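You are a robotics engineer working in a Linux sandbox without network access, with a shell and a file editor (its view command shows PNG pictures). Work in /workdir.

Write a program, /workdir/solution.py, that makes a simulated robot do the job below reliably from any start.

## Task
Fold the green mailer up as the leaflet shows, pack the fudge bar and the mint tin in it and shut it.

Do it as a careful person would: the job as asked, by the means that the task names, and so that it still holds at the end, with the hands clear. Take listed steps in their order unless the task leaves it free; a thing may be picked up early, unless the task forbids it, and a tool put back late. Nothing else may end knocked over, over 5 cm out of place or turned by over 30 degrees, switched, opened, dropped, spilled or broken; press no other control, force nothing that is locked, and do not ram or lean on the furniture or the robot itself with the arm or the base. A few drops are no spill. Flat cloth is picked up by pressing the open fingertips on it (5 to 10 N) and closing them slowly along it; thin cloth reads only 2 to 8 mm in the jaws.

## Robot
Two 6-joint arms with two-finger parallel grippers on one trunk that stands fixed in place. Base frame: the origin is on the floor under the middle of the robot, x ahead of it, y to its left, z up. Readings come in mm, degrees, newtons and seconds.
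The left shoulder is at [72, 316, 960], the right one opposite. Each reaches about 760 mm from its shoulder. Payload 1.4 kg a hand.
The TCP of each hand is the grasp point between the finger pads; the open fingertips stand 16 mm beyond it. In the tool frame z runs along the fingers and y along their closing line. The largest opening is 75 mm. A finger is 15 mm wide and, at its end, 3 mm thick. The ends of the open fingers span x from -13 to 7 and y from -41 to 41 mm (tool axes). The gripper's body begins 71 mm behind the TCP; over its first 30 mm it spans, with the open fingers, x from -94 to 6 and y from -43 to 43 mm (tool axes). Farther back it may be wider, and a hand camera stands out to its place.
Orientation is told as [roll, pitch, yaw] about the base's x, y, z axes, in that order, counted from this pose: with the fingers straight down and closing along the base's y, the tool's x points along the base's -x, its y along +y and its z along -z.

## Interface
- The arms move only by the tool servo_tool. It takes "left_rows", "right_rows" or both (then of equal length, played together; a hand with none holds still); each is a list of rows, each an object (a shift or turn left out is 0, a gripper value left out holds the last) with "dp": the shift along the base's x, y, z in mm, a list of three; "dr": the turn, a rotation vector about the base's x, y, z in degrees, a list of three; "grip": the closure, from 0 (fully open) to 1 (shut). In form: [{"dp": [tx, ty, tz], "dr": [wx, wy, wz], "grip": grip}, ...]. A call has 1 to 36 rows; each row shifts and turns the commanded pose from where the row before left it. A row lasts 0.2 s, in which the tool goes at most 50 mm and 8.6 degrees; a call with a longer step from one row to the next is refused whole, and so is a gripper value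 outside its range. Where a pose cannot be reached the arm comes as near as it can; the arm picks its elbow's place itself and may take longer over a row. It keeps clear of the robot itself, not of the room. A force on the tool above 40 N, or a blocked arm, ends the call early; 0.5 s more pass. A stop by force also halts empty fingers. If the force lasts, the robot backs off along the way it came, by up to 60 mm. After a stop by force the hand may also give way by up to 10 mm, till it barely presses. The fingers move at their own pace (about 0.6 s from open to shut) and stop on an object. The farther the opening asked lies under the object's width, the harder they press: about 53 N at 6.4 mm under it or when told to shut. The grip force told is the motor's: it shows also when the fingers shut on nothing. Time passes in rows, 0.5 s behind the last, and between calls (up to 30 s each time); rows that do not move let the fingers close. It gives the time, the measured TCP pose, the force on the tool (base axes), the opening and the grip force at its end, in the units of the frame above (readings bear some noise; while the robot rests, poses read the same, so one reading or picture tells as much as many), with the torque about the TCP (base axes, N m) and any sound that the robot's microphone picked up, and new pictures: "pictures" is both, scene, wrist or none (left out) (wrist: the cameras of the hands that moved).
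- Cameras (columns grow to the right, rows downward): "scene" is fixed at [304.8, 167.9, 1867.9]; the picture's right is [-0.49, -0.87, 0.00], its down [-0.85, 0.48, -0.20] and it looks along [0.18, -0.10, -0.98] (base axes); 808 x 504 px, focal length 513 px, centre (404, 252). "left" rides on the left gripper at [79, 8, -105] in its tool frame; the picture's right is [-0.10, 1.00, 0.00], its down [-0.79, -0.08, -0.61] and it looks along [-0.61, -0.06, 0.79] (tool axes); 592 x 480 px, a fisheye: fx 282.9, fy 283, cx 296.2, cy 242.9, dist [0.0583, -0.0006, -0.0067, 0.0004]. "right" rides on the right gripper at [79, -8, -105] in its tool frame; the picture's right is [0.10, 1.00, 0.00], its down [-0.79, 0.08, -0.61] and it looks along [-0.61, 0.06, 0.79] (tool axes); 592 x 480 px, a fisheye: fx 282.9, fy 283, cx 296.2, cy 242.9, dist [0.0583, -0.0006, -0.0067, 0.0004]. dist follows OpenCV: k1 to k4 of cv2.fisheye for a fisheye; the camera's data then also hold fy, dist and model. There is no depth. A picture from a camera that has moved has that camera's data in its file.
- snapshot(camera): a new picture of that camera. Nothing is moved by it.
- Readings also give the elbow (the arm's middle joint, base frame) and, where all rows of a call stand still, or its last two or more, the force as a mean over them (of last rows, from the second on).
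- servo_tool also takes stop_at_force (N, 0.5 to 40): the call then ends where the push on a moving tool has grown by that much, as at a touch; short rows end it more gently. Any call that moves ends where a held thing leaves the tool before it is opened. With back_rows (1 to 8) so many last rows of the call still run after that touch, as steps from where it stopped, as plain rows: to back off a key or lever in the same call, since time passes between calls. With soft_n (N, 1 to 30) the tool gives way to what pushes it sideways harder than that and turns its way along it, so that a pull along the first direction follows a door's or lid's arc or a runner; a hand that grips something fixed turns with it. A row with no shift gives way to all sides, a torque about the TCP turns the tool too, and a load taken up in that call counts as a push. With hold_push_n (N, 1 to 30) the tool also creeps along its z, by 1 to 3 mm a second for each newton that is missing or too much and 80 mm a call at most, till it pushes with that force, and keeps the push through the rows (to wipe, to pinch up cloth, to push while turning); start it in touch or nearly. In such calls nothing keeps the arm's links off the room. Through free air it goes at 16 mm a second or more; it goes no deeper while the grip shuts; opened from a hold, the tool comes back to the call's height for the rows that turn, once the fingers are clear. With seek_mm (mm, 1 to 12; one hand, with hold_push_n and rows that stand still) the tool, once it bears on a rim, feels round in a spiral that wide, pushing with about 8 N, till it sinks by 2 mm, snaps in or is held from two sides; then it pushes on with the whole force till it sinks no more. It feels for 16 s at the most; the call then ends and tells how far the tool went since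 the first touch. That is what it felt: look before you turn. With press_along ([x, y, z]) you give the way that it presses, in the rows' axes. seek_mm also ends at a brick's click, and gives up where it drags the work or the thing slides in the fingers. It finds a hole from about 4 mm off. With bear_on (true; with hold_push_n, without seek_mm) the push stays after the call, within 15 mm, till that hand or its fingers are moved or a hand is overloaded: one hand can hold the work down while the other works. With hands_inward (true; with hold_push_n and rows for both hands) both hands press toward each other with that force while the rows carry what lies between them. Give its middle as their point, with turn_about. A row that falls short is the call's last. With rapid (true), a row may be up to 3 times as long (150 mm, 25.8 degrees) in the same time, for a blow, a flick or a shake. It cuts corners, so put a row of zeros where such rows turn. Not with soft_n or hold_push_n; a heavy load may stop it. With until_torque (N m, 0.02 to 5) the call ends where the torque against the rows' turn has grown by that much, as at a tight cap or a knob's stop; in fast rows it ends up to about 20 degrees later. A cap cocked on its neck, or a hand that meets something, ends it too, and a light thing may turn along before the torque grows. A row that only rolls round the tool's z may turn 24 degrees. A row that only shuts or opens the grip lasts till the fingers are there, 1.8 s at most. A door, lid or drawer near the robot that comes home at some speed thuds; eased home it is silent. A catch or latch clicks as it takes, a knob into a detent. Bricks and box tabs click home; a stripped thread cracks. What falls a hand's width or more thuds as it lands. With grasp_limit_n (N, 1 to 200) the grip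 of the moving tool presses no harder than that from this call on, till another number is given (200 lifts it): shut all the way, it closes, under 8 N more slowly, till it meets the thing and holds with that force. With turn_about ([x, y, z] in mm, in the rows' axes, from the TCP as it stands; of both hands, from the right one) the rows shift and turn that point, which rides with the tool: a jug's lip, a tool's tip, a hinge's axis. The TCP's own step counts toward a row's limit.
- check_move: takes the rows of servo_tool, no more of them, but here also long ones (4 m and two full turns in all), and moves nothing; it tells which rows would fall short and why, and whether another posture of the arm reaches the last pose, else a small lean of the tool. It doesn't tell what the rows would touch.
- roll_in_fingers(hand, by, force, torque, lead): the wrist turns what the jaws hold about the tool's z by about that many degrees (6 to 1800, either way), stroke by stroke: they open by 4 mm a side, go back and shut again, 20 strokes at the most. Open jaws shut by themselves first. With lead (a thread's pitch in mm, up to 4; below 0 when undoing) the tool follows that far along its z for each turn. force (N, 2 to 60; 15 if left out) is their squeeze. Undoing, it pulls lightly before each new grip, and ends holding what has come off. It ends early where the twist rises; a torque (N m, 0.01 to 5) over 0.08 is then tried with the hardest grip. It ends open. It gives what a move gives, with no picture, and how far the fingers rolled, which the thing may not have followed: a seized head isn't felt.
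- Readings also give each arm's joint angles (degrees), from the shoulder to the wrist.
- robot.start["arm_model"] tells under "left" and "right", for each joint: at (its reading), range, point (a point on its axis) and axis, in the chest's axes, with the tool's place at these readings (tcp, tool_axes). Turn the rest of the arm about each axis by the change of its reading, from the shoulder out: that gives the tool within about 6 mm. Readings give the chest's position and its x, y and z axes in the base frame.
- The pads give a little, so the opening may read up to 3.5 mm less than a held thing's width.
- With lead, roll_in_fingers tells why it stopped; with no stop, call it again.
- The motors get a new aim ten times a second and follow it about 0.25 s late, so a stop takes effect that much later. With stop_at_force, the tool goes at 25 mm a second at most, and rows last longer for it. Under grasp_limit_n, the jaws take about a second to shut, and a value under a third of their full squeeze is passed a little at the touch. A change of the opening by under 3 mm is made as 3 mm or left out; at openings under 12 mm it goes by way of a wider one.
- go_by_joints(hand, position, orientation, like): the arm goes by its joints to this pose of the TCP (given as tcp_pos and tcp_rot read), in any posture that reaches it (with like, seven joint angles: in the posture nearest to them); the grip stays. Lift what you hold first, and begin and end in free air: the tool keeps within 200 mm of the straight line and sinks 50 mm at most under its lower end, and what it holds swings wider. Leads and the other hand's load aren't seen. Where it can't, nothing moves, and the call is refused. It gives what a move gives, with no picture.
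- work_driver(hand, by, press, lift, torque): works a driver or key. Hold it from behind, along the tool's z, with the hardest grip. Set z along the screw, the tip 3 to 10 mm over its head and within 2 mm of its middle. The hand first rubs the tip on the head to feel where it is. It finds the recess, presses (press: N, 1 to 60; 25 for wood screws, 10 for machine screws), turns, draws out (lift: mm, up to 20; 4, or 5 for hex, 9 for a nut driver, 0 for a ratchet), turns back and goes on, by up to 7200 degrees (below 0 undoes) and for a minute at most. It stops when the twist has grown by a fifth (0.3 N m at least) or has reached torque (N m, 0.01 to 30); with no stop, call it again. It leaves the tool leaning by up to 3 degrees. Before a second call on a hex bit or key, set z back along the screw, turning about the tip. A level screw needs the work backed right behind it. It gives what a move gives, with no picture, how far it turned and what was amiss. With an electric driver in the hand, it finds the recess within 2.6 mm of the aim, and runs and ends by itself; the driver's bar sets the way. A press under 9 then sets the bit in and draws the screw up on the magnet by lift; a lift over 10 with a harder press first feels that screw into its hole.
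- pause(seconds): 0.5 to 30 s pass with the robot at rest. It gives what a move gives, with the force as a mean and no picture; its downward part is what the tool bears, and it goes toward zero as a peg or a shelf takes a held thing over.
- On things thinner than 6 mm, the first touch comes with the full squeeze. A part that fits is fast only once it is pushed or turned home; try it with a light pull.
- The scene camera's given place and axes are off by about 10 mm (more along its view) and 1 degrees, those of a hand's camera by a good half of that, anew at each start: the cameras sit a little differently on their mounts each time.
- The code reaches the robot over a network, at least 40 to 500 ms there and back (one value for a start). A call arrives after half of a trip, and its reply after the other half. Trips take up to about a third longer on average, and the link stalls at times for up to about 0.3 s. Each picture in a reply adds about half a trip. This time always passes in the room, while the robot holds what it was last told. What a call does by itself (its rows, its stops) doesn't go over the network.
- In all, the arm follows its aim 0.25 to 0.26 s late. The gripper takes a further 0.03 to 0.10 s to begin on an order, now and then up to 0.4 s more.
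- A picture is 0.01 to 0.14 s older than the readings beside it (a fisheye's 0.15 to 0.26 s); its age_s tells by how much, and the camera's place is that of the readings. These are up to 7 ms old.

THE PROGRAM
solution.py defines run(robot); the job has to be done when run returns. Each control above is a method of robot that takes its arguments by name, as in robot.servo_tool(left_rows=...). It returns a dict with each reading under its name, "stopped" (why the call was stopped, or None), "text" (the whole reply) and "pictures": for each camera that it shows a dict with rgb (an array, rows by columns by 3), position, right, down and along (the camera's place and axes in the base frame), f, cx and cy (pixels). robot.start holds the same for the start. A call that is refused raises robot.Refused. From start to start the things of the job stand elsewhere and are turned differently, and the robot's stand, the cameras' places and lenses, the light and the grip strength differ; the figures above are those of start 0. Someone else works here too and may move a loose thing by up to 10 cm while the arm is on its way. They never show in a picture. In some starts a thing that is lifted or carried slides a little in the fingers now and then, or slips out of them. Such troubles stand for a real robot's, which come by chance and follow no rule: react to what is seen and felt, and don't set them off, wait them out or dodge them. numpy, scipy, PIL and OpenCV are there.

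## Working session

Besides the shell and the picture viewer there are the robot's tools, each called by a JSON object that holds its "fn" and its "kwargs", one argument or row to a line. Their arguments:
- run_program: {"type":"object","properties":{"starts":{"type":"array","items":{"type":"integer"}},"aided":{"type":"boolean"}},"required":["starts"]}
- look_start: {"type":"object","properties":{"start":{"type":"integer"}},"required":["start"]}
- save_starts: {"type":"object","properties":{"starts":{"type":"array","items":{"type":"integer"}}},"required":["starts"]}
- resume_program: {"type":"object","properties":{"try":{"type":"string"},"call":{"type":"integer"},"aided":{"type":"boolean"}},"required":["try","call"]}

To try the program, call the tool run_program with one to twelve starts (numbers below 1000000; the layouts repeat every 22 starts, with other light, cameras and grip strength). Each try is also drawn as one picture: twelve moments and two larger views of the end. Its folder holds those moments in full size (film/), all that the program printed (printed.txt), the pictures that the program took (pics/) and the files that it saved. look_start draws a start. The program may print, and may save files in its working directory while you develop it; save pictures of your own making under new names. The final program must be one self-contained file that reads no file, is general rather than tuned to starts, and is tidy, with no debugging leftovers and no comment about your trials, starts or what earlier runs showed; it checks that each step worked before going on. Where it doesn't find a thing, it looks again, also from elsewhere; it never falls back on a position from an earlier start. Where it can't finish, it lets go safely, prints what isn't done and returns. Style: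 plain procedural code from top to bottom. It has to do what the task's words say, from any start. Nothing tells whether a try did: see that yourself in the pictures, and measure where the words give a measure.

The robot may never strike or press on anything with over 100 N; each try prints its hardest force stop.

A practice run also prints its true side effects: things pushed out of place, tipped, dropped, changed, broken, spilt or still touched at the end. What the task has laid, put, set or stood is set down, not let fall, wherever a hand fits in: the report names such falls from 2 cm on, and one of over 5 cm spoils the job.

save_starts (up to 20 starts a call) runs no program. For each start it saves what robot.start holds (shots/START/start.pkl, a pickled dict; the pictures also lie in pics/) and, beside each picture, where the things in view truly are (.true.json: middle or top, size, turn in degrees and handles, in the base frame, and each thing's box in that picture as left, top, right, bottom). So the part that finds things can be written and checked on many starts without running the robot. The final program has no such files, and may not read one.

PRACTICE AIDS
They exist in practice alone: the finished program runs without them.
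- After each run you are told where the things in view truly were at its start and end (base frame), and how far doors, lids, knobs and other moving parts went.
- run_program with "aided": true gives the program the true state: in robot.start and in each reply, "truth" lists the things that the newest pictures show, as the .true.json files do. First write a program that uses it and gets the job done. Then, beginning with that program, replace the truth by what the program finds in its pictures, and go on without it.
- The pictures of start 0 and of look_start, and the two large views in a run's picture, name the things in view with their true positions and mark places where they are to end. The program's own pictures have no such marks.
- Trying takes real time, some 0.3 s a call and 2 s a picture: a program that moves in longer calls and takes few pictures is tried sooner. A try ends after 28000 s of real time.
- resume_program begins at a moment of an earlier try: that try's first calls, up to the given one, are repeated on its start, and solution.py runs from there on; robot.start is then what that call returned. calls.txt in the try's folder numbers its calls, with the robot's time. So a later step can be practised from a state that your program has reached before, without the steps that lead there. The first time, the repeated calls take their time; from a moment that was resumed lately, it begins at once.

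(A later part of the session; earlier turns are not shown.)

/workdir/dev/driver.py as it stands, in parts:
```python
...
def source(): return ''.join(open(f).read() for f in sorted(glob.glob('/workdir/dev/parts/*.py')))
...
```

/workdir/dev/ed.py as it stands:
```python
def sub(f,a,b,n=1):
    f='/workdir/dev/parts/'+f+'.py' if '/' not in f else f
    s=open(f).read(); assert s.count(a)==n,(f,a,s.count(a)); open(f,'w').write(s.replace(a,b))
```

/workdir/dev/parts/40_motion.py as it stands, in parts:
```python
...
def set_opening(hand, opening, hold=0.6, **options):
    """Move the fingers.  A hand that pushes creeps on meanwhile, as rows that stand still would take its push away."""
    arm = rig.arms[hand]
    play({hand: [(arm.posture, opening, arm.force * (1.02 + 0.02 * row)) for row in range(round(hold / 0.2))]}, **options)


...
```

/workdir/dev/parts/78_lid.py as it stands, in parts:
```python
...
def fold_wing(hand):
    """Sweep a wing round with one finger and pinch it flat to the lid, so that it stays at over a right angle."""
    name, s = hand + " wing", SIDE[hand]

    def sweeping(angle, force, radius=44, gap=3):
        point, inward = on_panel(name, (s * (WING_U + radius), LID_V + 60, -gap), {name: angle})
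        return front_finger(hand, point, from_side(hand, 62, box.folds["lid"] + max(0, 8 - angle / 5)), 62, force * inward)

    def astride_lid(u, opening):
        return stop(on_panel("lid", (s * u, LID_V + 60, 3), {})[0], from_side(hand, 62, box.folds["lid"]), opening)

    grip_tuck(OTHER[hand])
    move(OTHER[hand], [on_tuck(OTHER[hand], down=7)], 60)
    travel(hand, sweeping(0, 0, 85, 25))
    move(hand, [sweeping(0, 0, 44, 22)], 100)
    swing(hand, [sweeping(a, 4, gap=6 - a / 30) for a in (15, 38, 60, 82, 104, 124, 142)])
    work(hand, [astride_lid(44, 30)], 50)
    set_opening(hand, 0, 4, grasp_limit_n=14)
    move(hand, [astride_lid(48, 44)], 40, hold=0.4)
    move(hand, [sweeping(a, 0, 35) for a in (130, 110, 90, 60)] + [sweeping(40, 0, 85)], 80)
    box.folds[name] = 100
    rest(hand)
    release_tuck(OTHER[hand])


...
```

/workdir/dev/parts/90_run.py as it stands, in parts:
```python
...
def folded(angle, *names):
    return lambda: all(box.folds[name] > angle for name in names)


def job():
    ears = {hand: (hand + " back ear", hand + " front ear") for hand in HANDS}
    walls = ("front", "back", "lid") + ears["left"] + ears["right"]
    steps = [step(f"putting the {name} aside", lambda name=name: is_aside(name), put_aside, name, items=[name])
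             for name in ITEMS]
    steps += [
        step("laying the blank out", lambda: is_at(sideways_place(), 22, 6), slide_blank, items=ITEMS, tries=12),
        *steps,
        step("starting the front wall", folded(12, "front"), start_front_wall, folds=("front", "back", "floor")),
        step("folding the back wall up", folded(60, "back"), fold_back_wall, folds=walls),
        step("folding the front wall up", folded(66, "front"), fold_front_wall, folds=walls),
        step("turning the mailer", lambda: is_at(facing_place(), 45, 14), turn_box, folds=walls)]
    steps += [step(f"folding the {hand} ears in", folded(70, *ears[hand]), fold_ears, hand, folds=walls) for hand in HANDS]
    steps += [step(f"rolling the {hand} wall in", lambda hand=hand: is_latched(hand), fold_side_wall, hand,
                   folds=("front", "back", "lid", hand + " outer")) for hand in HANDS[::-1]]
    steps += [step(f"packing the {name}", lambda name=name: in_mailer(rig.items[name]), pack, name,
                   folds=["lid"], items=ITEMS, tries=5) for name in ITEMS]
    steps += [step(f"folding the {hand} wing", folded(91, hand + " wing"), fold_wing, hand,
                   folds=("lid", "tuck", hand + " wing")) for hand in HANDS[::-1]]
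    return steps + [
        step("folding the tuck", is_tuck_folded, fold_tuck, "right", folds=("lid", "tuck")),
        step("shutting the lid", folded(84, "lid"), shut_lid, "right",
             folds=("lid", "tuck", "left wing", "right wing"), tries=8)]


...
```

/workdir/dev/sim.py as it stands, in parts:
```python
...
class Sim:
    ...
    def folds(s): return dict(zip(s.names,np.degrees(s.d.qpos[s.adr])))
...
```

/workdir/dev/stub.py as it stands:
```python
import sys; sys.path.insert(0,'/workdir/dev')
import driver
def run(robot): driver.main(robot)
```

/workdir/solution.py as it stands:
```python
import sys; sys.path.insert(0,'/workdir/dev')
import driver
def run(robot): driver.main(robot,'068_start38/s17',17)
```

{"fn": "resume_program", "kwargs": {
  "try": "068_start38",
  "call": 410,
  "aided": true
}}

```text
start 38: the program ran to its end; ended at 941 s after 40 calls; force stops 0; side effects: none; picture: runs/078_start38/film.png
truly, at the start (base frame, mm): green mailer middle [505.0, -84.0, 741.0], turned 6.0 degrees; fudge bar middle [380.0, 235.0, 749.0], turned -153.0 degrees; green mailer inside top [505.0, -80.0, 743.0], turned 6.0 degrees; mint tin middle [563.0, -403.0, 749.0], turned -148.0 degrees; green mailer left lid wing middle [382.0, 79.0, 741.0], turned to 0.0 degrees (shut 90.0, open 0.0); green mailer left back ear middle [382.0, -10.0, 741.0], turned to 0.0 degrees (shut 90.0, open 0.0); green mailer left inner wall middle [312.0, -105.0, 741.0], turned to -0.0 degrees (shut 90.0, open 0.0); green mailer left wall top middle [346.0, -101.0, 741.0], turned to -0.0 degrees (shut 90.0, open 0.0); green mailer left outer wall middle [381.0, -97.0, 741.0], turned to -0.0 degrees (shut 90.0, open 0.0); green mailer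 lid middle [487.0, 90.0, 741.0], turned to -0.0 degrees (shut 90.0, open 0.0); green mailer back wall middle [496.0, 4.0, 741.0], turned to -0.0 degrees (shut 90.0, open 0.0); green mailer tuck flap middle [478.0, 172.0, 741.0], turned to -0.0 degrees (shut 90.0, open 0.0); green mailer left front ear middle [400.0, -182.0, 741.0], turned to -0.0 degrees (shut 90.0, open 0.0); chocolate mousse middle [350.0, -750.0, 769.0], turned -90.0 degrees; green mailer right lid wing middle [591.0, 101.0, 741.0], turned to 0.0 degrees (shut 90.0, open 0.0); green mailer front wall middle [515.0, -171.0, 741.0], turned to 0.0 degrees (shut 90.0, open 0.0)
truly, at the end (base frame, mm): green mailer middle [400.0, 2.0, 741.0], turned -92.0 degrees; green mailer right wall top middle [397.0, -89.0, 805.0], turned to 85.5 degrees (shut 90.0, open 0.0); green mailer left wall top middle [403.0, 92.0, 805.0], turned to 87.9 degrees (shut 90.0, open 0.0); green mailer right outer wall middle [397.0, -92.0, 773.0], turned to 89.6 degrees (shut 90.0, open 0.0); green mailer right inner wall middle [397.0, -85.0, 774.0], turned to 93.9 degrees (shut 90.0, open 0.0); green mailer left outer wall middle [403.0, 95.0, 773.0], turned to 89.6 degrees (shut 90.0, open 0.0); green mailer right lid wing middle [399.0, -76.0, 779.0], turned to 99.9 degrees (shut 90.0, open 0.0); green mailer left inner wall middle [403.0, 88.0, 774.0], turned to 91.4 degrees (shut 90.0, open 0.0); green mailer left lid wing middle [404.0, 79.0, 779.0], turned to 101.3 degrees (shut 90.0, open 0.0); green mailer lid middle [401.0, 2.0, 802.0], turned to 91.2 degrees (shut 90.0, open 0.0); green mailer front wall middle [343.0, 3.0, 773.0], turned to 89.2 degrees (shut 90.0, open 0.0); green mailer tuck flap middle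 [346.0, 3.0, 772.0], turned to 88.4 degrees (shut 90.0, open 0.0); green mailer back wall middle [456.0, 0.0, 773.0], turned to 91.2 degrees (shut 90.0, open 0.0)
truly, parts that move: green mailer left lid wing turns from 90 (shut) to 0 (open) degrees: 0 at the start, 0 to 101.5 on the way, 101.3 at the end; green mailer left back ear turns from 90 (shut) to 0 (open) degrees: 0 at the start, 0 to 89.7 on the way, 89.5 at the end; green mailer left inner wall turns from 90 (shut) to 0 (open) degrees: -0 at the start, -0 to 91.4 on the way, 91.4 at the end; green mailer left wall top turns from 90 (shut) to 0 (open) degrees: -0 at the start, -0 to 88 on the way, 87.9 at the end; green mailer left outer wall turns from 90 (shut) to 0 (open) degrees: -0 at the start, -0 to 90.1 on the way, 89.6 at the end; green mailer lid turns from 90 (shut) to 0 (open) degrees: -0 at the start, -26.9 to 91.2 on the way, 91.2 at the end; green mailer back wall turns from 90 (shut) to 0 (open) degrees: -0 at the start, -0 to 91.2 on the way, 91.2 at the end; green mailer tuck flap turns from 90 (shut) to 0 (open) degrees: -0 at the start, -0 to 115.2 on the way, 88.4 at the end
The mailer is folded, packed and shut.
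```

```bash
cd /workdir && grep -E "shut_lid|LOCATE" runs/078_start38/log.txt | sed 's/fudg.*//' | cut -c1-130; cat dev/monte.py; cat dev/kin.py
```

```text
427 LOCATE n=3 cpu2 399,-1,-91 err 2.9,0.3,0.3 L=-7/-9 T=58/62  share 0.90 
428 shut_lid:1672 r @8,92,219 e3,-1,1 F1,-3,-0 w62.1/0 
429 shut_lid:1673 r @7,76,195 e2,2,-1 F0,6,0 w62.1/0 
430 shut_lid:1674 r @8,66,188 e3,2,-6 F-0,-4,-0 w62.1/0 L=-3 T=68 
431 shut_lid:1674 r @6,53,182 e2,1,-7 F-0,8,1 w62.1/0 L=-2 T=80 
432 shut_lid:1674 r @6,46,175 e3,1,-9 F0,2,2 w62.3/0 L=0 T=89 
433 shut_lid:1674 r @6,42,167 e3,-0,-10 F1,2,3 w62.3/1 L=2 T=96 
434 shut_lid:1674 r @7,43,162 e5,1,-7 F1,-3,4 w62.3/0 T=103 
435 shut_lid:1676 r @6,20,144 e1,-9,-11 F-1,-2,5 w47.6/1 L=15 T=115 mint402,-33,178,3,0 
436 shut_lid:1677 r @6,20,144 e1,-10,-10 F-1,0,4 w44.9/13 box400,1,-92 mint402,-34,178,3,0 
437 shut_lid:1684 r @5,13,142 e-0,4,1 F1,3,6 w44.9/14 L=19 
438 shut_lid:1684 r @4,-0,134 e-1,5,4 F-1,3,4 w44.6/13 L=30 
439 shut_lid:1684 r @3,-13,123 e-2,4,7 F0,5,3 w44.6/12 L=41 
440 shut_lid:1684 r @2,-22,109 e-3,4,8 F0,4,2 w44.2/10 box401,2,-92 L=54 
441 shut_lid:1684 r @2,-28,92 e-3,3,8 F1,1,4 w44.2/10 L=65 
442 shut_lid:1685 r @2,-28,92 e-3,3,7 F0,0,2 w62.1/0 box402,2,-92 L=64 T=106 
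443 shut_lid:1686 r @0,-33,88 e0,12,6 F2,1,-2 w62.3/1 box400,2,-92 L=70 T=103 
444 shut_lid:1687 r @-1,-42,69 e-1,8,1 F0,-0,9 w62.1/0 L=91 T=88 
445 shut_lid:1688 r @-3,-45,73 e-3,6,5 F-1,0,0 w62.1/0 
446 shut_lid:1689 r @1,-53,147 e1,-3,-1 F-0,1,-1 w62.1/0 
450 LOCATE n=3 cpu1 399,-1,-91 err 1.2,-0.7,-0.0 L=95/91 T=85/88 lw=98/101 rw=101/100  share 0.98 
"""kinematic Monte Carlo of single steps with perturbed box places and arm offsets"""
import sys; sys.path.insert(0,'/workdir/dev')
import numpy as np,types,collections
from kin import make,attempt
E=lambda h,a:{h+' back ear':a,h+' front ear':a}
S=lambda h:{h+' '+p:90 for p in('outer','top','inner','front ear','back ear')}
def state(i,r):
    f={}
    if i==6: f.update(floor=3,front=r.uniform(14,28),back=6)
    if i>=7: f.update(front=r.uniform(14,28),back=r.uniform(68,86),lid=r.uniform(-2,4))
    if i>=8: f.update(front=r.uniform(74,88))
    if i>=10: f.update(E('left',92))
    if i>=11: f.update(E('right',92))
    if i>=12: f.update(S('right'),front=90,back=90)
    if i>=13: f.update(S('left'))
    if i>=15: f.update(tuck=r.uniform(-3,5))
    if i>=16: f['right wing']=100
    if i>=17: f['left wing']=100
    if i>=18: f['tuck']=r.uniform(54,68)
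    return f
def one(i,seed):
    r=np.random.default_rng(seed*100+i)
    if i<=8:
        flip=r.random()<.3; place=(r.uniform(330,445),(35 if flip else -35)+r.uniform(-35,35),(180 if flip else 0)+r.uniform(-8,8))
    else: place=(r.uniform(375,420),r.uniform(-18,18),-90+r.uniform(-5,5))
    M=make(place,state(i,r),n=int(r.integers(20)))
    for h,a in M.rig.arms.items():
        a.offsets=r.normal(0,1,6)*[.5,.8,1,2.7,1.6,2.3]+[0,0,0,1,0,0]; a.shift=r.normal(0,3,3); a.aim=a.posture=M.posture(h,M.rest_pose(h))
    near=np.clip(place[0]-r.uniform(80,200),165,335); far=max(near+430,place[0]+240)
    M.rig.table=types.SimpleNamespace(near=near,far=far,left=600,right=-500)
    M.rig.fixtures=np.mgrid[far:far+1,-450:451:25,20:321:25].reshape(3,-1).T.astype(float)
    if i>=12: M.box.latched={'right'}
    M.grip_card=lambda h,f:M.set_opening(h,0); M.width_now=lambda h:9 if M.rig.arms[h].opening==0 else M.rig.arms[h].opening
    seat=M.seat_tabs; M.seat_tabs=lambda h:(M.box.latched.add(h),seat(h))
    s=M.job()[i]; res=attempt(M,s.action,*s.arguments); W=dict(M.worst)
    if 'FAIL' not in res:
        for h in M.HANDS:
            q=attempt(M,M.rest,h)
            if 'FAIL' in q: res='FAIL rest '+h
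    return i,seed,np.round(place),res,min(W.values(),key=lambda w:w[0])[:2] if W else (99,0),min(W.values(),key=lambda w:w[2])[2:] if W else (99,0)
if __name__=='__main__':
    from multiprocessing import Pool
    import driver; L=driver.source().split('\n'); N=int(sys.argv[1])
    with Pool(2) as p:
        for i in map(int,sys.argv[2:]):
            R=p.starmap(one,[(i,s) for s in range(N)]); F=[r for r in R if 'FAIL' in r[3]]
            print('step',i,'fails',len(F),'/',N,*[(r[1],r[2].tolist(),r[3]) for r in F[:5]])
            print('   joint',*['%.0f%s%s'%(*r[4],r[2].astype(int).tolist()) for r in sorted(R,key=lambda r:r[4][0])[:4]])
            print('   guard',*['%.0f@%d%s'%(*r[5],r[2].astype(int).tolist()) for r in sorted(R,key=lambda r:r[5][0])[:6]],'n<2:',sum(r[5][0]<2 for r in R),flush=True)
"""kinematic dry run: reach, joint margin and guard clearance of stage functions"""
import sys; sys.path.insert(0,'/workdir/dev')
import pickle,types,numpy as np
from driver import build
def make(place,folds={},n=4):
    M=build(); st=pickle.load(open(f'/workdir/shots/{n}/start.pkl','rb')); M.get_ready(types.SimpleNamespace(start=st)); M.rig.fixtures=np.zeros((0,3))
    M.box.place=np.array(place,float); M.box.folds.update(folds); M.rig.reply=dict(st); M.worst={}
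    def play(tracks,**k):
        fr=sys._getframe(1)
        while fr.f_code.co_name in('move','travel','set_opening','rest','work','hold_down','let_up','move_both','lift_edge','swing','bear_down'): fr=fr.f_back
        for i in range(max(map(len,tracks.values()))):
            for h,t in tracks.items():
                a=M.rig.arms[h]; a.posture,a.opening,a.force=t[min(i,len(t)-1)]; a.aim=M.leaning_in(a,a.posture,a.force)
                M.rig.reply[h+'_joint angles']=np.insert(a.posture,2,0); M.rig.reply[h+'_width']=a.opening
            for h in tracks:
                a=M.rig.arms[h]; w=M.worst.setdefault(fr.f_code.co_name,[99,0,99,0])
                jm,sc=M.joint_margin(a,a.aim),M.self_clearance(h,a.aim,a.opening)
                if jm<w[0]: w[:2]=jm,'%s%d'%(h[0],np.argmin(np.minimum(a.aim-a.limits[:,0],a.limits[:,1]-a.aim))+1)
                if sc<w[2]: w[2:]=sc,fr.f_lineno
        return ''
    M.play=play; M.locate=lambda *a,**k:None
    for h in M.HANDS: a=M.rig.arms[h]; a.aim=a.posture=M.posture(h,M.rest_pose(h))
    return M
def attempt(M,f,*a):
    M.worst={}
    try: f(*a)
    except M.Failed as e:
        tb=e.__traceback__; L=[]
        while tb: L.append(tb.tb_lineno); tb=tb.tb_next
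        return 'FAIL%s'%L[1:3]
    return ' '.join('j%.0f%s/g%.0f'%(w[0],w[1],w[2]) for w in M.worst.values())
```

View /workdir/runs/078_start38/film.png

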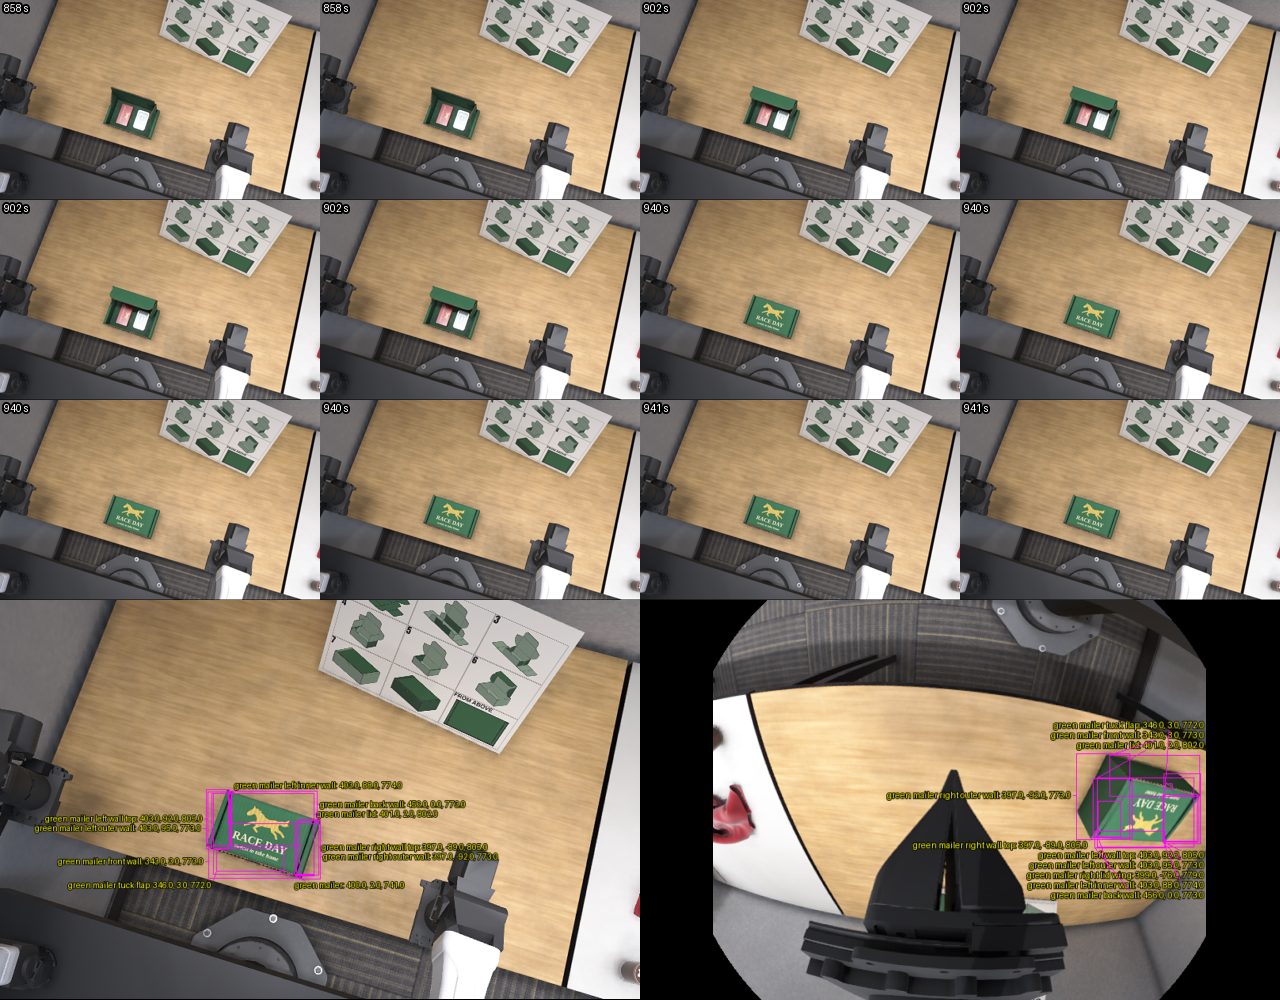

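```bash
cd /workdir && for d in runs/068_start{22,23,27,28,29,31,34} runs/066_start{3,8,13,24,40}; do echo -n "${d:5}: "; grep END $d/log.txt | tr ' ' '\n' | grep = | grep -v "^t=" | sort | tr '\n' ' '; echo; done; grep fold_wing runs/068_start23/log.txt | sed 's/fudg.*//' | sed -n 3,16p | cut -c1-110
```

```text
068_start22: B=91 F=89 L=91 T=88 lbe=90 lfe=90 li=88 lo=90 lt=91 lw=100 rbe=90 rfe=90 ri=92 ro=90 rt=87 rw=102 
068_start23: B=91 F=89 L=91 T=88 lbe=90 lfe=90 li=90 lo=90 lt=89 lw=100 rbe=90 rfe=90 ri=92 ro=90 rt=88 rw=101 
068_start27: B=91 F=89 L=91 T=88 lbe=90 lfe=90 li=90 lo=90 lt=89 lw=100 rbe=90 rfe=90 ri=92 ro=90 rt=87 rw=101 
068_start28: B=91 F=89 L=91 T=88 lbe=90 lfe=90 li=90 lo=90 lt=90 lw=100 rbe=90 rfe=90 ri=90 ro=90 rt=89 rw=99 
068_start29: B=91 F=89 L=91 T=88 lbe=90 lfe=90 li=89 lo=90 lt=90 lw=100 rbe=90 rfe=90 ri=92 ro=90 rt=88 rw=100 
068_start31: B=91 F=89 L=91 T=88 lbe=90 lfe=90 li=90 lo=90 lt=90 lw=100 rbe=90 rfe=90 ri=91 ro=90 rt=88 rw=100 
068_start34: B=91 F=89 L=91 T=88 lbe=90 lfe=90 li=90 lo=90 lt=89 lw=100 rbe=90 rfe=90 ri=91 ro=90 rt=88 rw=101 
066_start3: B=91 F=89 L=91 T=88 lbe=90 lfe=90 li=91 lo=90 lt=89 lw=100 rbe=90 rfe=90 ri=91 ro=90 rt=88 rw=101 
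066_start8: B=91 F=89 L=91 T=88 lbe=90 lfe=90 li=90 lo=90 lt=90 lw=100 rbe=90 rfe=90 ri=90 ro=90 rt=89 rw=100 
066_start13: B=91 F=89 L=91 T=88 lbe=90 lfe=90 li=90 lo=90 lt=89 lw=100 rbe=90 rfe=90 ri=91 ro=90 rt=88 rw=100 
066_start24: B=91 F=89 L=91 T=88 lbe=90 lfe=90 li=90 lo=90 lt=89 lw=101 rbe=90 rfe=90 ri=91 ro=90 rt=88 rw=98 
066_start40: B=91 F=89 L=91 T=88 lbe=90 lfe=90 li=89 lo=90 lt=90 lw=101 rbe=90 rfe=90 ri=92 ro=90 rt=87 rw=100 
321 fold_wing:1608 r @123,79,124 e-3,-2,-4 F-2,-2,-0 w62.1/0 l @-19,57,199 e-1,4,3 F-1,-0,9 w2.4/28 box398,0,-
322 fold_wing:1608 r @119,67,122 e-3,2,-5 F2,6,1 w62.1/0 l @-18,54,199 e0,2,2 F-1,1,6 w2.4/28 box397,1,-92 rw=
323 fold_wing:1608 r @108,52,123 e-3,2,-6 F3,4,0 w62.1/0 l @-18,54,199 e0,1,2 F-3,-1,7 w2.4/28 rw=56 
324 fold_wing:1608 r @89,38,127 e-6,-3,-2 F2,7,-2 w62.1/0 l @-17,54,199 e1,1,3 F-0,4,8 w2.4/28 box397,1,-92/z1
325 fold_wing:1608 r @75,41,130 e-5,-2,3 F2,-3,-0 w62.4/0 l @-17,54,199 e1,1,3 F-4,-5,5 w2.4/28 rw=108 
326 fold_wing:1608 r @62,48,128 e-2,-1,4 F3,-3,-0 w62.4/0 l @-17,54,199 e1,2,3 F-2,2,8 w2.4/28 rw=128 
327 fold_wing:1608 r @52,62,128 e0,4,6 F-0,-8,1 w62.4/0 l @-17,54,199 e1,2,2 F-1,2,8 w2.4/27 rw=152 
328 fold_wing:1609 r @46,51,120 e2,-2,-5 F1,-4,0 w41.7/0 l @-18,55,199 e0,3,2 F-2,-1,6 w2.4/28 box397,0,-92/z1
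329 fold_wing:1610 r @46,50,120 e2,-3,-5 F1,0,0 w7.8/30 box398,0,-91/z1,t0 rw=172 
330 fold_wing:1611 r @48,50,120 e-0,-3,-5 F-0,-1,-1 w43.8/0 rw=151 
331 fold_wing:1612 r @150,33,120 e0,-2,-4 F-1,-0,-2 w61.8/0 box398,0,-91 rw=101 
332 fold_wing:1614 r @334,-104,188 e-0,2,-2 F1,5,1 w25.8/0 
344 fold_wing:1606 l @-168,111,132 e-2,-1,2 F0,-2,0 w62.1/0 
345 fold_wing:1607 l @-126,111,130 e-1,1,0 F-2,7,0 w62.1/0 
```

```bash
cd /workdir && python3 - <<'EOF'
import sys; sys.path.insert(0,'dev')
from ed import sub
sub('78_lid','set_opening(hand, 0, 4, grasp_limit_n=14)','set_opening(hand, 0, 2.6, grasp_limit_n=14)')
sub('78_lid','box.folds[name] = 100','box.folds[name] = 98')
sub('90_run','folded(91, hand','folded(90, hand')
sub('/workdir/dev/monte.py',"    if i>=18: f['tuck']=r.uniform(54,68)\n","    if i>=18: f.update(tuck=r.uniform(54,68),lid=r.uniform(-12,-3))\n")
sub('/workdir/dev/monte.py',"lambda h:9 if M.rig","lambda h:(40 if i==18 else 9) if M.rig")
EOF
OMP_NUM_THREADS=1 timeout 550 python3 dev/monte.py 60 15 16 17 18
```

```text
step 15 fails 0 / 60
   joint 8l4[403, 16, -94] 10l4[389, 17, -92] 14r6[396, -1, -85] 14l4[407, 5, -95]
   guard 19@1604[405, -15, -85] 25@1604[401, 14, -92] 27@1604[385, 5, -92] 27@1605[404, 17, -87] 28@1606[411, -8, -90] 28@1604[395, 9, -89] n<2: 0
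step 16 fails 0 / 60
   joint 14l6[406, 17, -94] 15r4[395, 9, -86] 15r4[391, 2, -85] 15l4[393, 13, -90]
   guard 25@1604[410, -2, -91] 26@1606[407, -3, -90] 28@1604[383, -6, -93] 30@1604[406, -7, -88] 30@1604[385, 17, -89] 30@1604[415, 1, -93] n<2: 0
step 17 fails 0 / 60
   joint 10r4[408, 17, -85] 11r4[417, -11, -85] 12r4[402, -2, -86] 14r4[387, -8, -90]
   guard 30@1643[385, -12, -89] 37@1643[377, 12, -89] 38@1643[395, 12, -86] 39@1643[377, 10, -89] 45@1643[376, -10, -91] 46@1643[380, -5, -88] n<2: 0
step 18 fails 0 / 60
   joint 17r4[386, -17, -91] 18r4[387, 13, -86] 18r4[397, -14, -90] 18r4[418, -11, -88]
   guard 64@1685[375, 6, -93] 64@1685[389, 18, -93] 65@1685[375, 16, -93] 67@1685[392, 13, -95] 69@1685[390, 4, -93] 69@1685[376, -12, -93] n<2: 0
```

```bash
cd /workdir && python3 -c "
import sys; sys.path.insert(0,'dev'); import driver
open('solution.py','w').write(driver.source())" && python3 -m pyflakes solution.py; wc solution.py
```

```text
 1766 10710 84063 solution.py
python3.13: No module named pyflakes
```

{"fn": "run_program", "kwargs": {
  "starts": [25]
}}

```text
start 25: the program ran to its end; ended at 1058 s after 514 calls; force stops 0; side effects: none; picture: runs/079_start25/film.png
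truly, at the start (base frame, mm): green mailer middle [312.0, 99.0, 741.0], turned -96.0 degrees; fudge bar middle [442.0, 396.0, 749.0], turned -150.0 degrees; green mailer inside top [316.0, 98.0, 743.0], turned -96.0 degrees; mint tin middle [320.0, -225.0, 749.0], turned -97.0 degrees; green mailer right outer wall middle [298.0, -26.0, 741.0], turned to -0.0 degrees (shut 90.0, open 0.0); green mailer right wall top middle [294.0, -60.0, 741.0], turned to 0.0 degrees (shut 90.0, open 0.0); green mailer right front ear middle [213.0, -6.0, 741.0], turned to -0.0 degrees (shut 90.0, open 0.0); green mailer right inner wall middle [290.0, -94.0, 741.0], turned to 0.0 degrees (shut 90.0, open 0.0); green mailer right back ear middle [385.0, -25.0, 741.0], turned to 0.0 degrees (shut 90.0, open 0.0); green mailer front wall middle [225.0, 108.0, 741.0], turned to 0.0 degrees (shut 90.0, open 0.0); green mailer back wall middle [400.0, 89.0, 741.0], turned to -0.0 degrees (shut 90.0, open 0.0); green mailer right lid wing middle [474.0, -25.0, 741.0], turned to 0.0 degrees (shut 90.0, open 0.0); green mailer lid middle [485.0, 79.0, 741.0], turned to -0.0 degrees (shut 90.0, open 0.0); green mailer left front ear middle [239.0, 222.0, 741.0], turned to -0.0 degrees (shut 90.0, open 0.0); green mailer left outer wall middle [326.0, 223.0, 741.0], turned to -0.0 degrees (shut 90.0, open 0.0); green mailer left back ear middle [411.0, 203.0, 741.0], turned to 0.0 degrees (shut 90.0, open 0.0)
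truly, at the end (base frame, mm): green mailer left wall top middle [373.0, 101.0, 805.0], turned to 89.5 degrees (shut 90.0, open 0.0); chocolate mousse middle [250.0, -550.0, 769.0], turned -90.0 degrees; green mailer right wall top middle [361.0, -79.0, 805.0], turned to 89.1 degrees (shut 90.0, open 0.0); green mailer left outer wall middle [374.0, 104.0, 773.0], turned to 89.6 degrees (shut 90.0, open 0.0); green mailer left inner wall middle [373.0, 97.0, 774.0], turned to 89.9 degrees (shut 90.0, open 0.0); green mailer left lid wing middle [374.0, 89.0, 779.0], turned to 97.8 degrees (shut 90.0, open 0.0); green mailer right outer wall middle [361.0, -82.0, 773.0], turned to 89.6 degrees (shut 90.0, open 0.0); green mailer right inner wall middle [362.0, -75.0, 774.0], turned to 90.2 degrees (shut 90.0, open 0.0); green mailer right lid wing middle [363.0, -67.0, 779.0], turned to 98.9 degrees (shut 90.0, open 0.0); pistachio mousse middle [250.0, -625.0, 769.0], turned -90.0 degrees; green mailer lid middle [368.0, 11.0, 802.0], turned to 91.4 degrees (shut 90.0, open 0.0); green mailer front wall middle [311.0, 15.0, 773.0], turned to 89.3 degrees (shut 90.0, open 0.0); green mailer tuck flap middle [314.0, 14.0, 772.0], turned to 88.2 degrees (shut 90.0, open 0.0); green mailer back wall middle [423.0, 7.0, 773.0], turned to 91.0 degrees (shut 90.0, open 0.0); red napkin middle [441.0, -650.0, 762.0], its own corners [[364.0, -672.0, 745.0], [434.0, -744.0, 741.0], [516.0, -736.0, 772.0], [359.0, -535.0, 744.0]], 18% lying open; raspberry mousse middle [250.0, -700.0, 769.0], turned -90.0 degrees
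truly, parts that move: green mailer right outer wall turns from 90 (shut) to 0 (open) degrees: -0 at the start, -0 to 90.4 on the way, 89.6 at the end; green mailer right wall top turns from 90 (shut) to 0 (open) degrees: 0 at the start, 0 to 89.8 on the way, 89.1 at the end; green mailer right front ear turns from 90 (shut) to 0 (open) degrees: -0 at the start, -9.3 to 163.3 on the way, 89.5 at the end; green mailer right inner wall turns from 90 (shut) to 0 (open) degrees: 0 at the start, 0 to 108.3 on the way, 90.2 at the end; green mailer right back ear turns from 90 (shut) to 0 (open) degrees: 0 at the start, -44.9 to 154.4 on the way, 89.5 at the end; green mailer front wall turns from 90 (shut) to 0 (open) degrees: 0 at the start, 0 to 139.4 on the way, 89.3 at the end; green mailer back wall turns from 90 (shut) to 0 (open) degrees: -0 at the start, -0 to 152.7 on the way, 91 at the end; green mailer right lid wing turns from 90 (shut) to 0 (open) degrees: 0 at the start, 0 to 172 on the way, 98.9 at the end
While shutting the lid: the tuck has slipped from under the finger.
The mailer is folded, packed and shut.
```

```bash
cd /workdir && cp dev/stub.py solution.py; tail -120 runs/079_start25/calls.txt | cut -c1-150 | sed -n '1,3p'
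```

```text
395 816.5 s servo_tool
396 816.7 s snapshot
397 817.1 s snapshot
```

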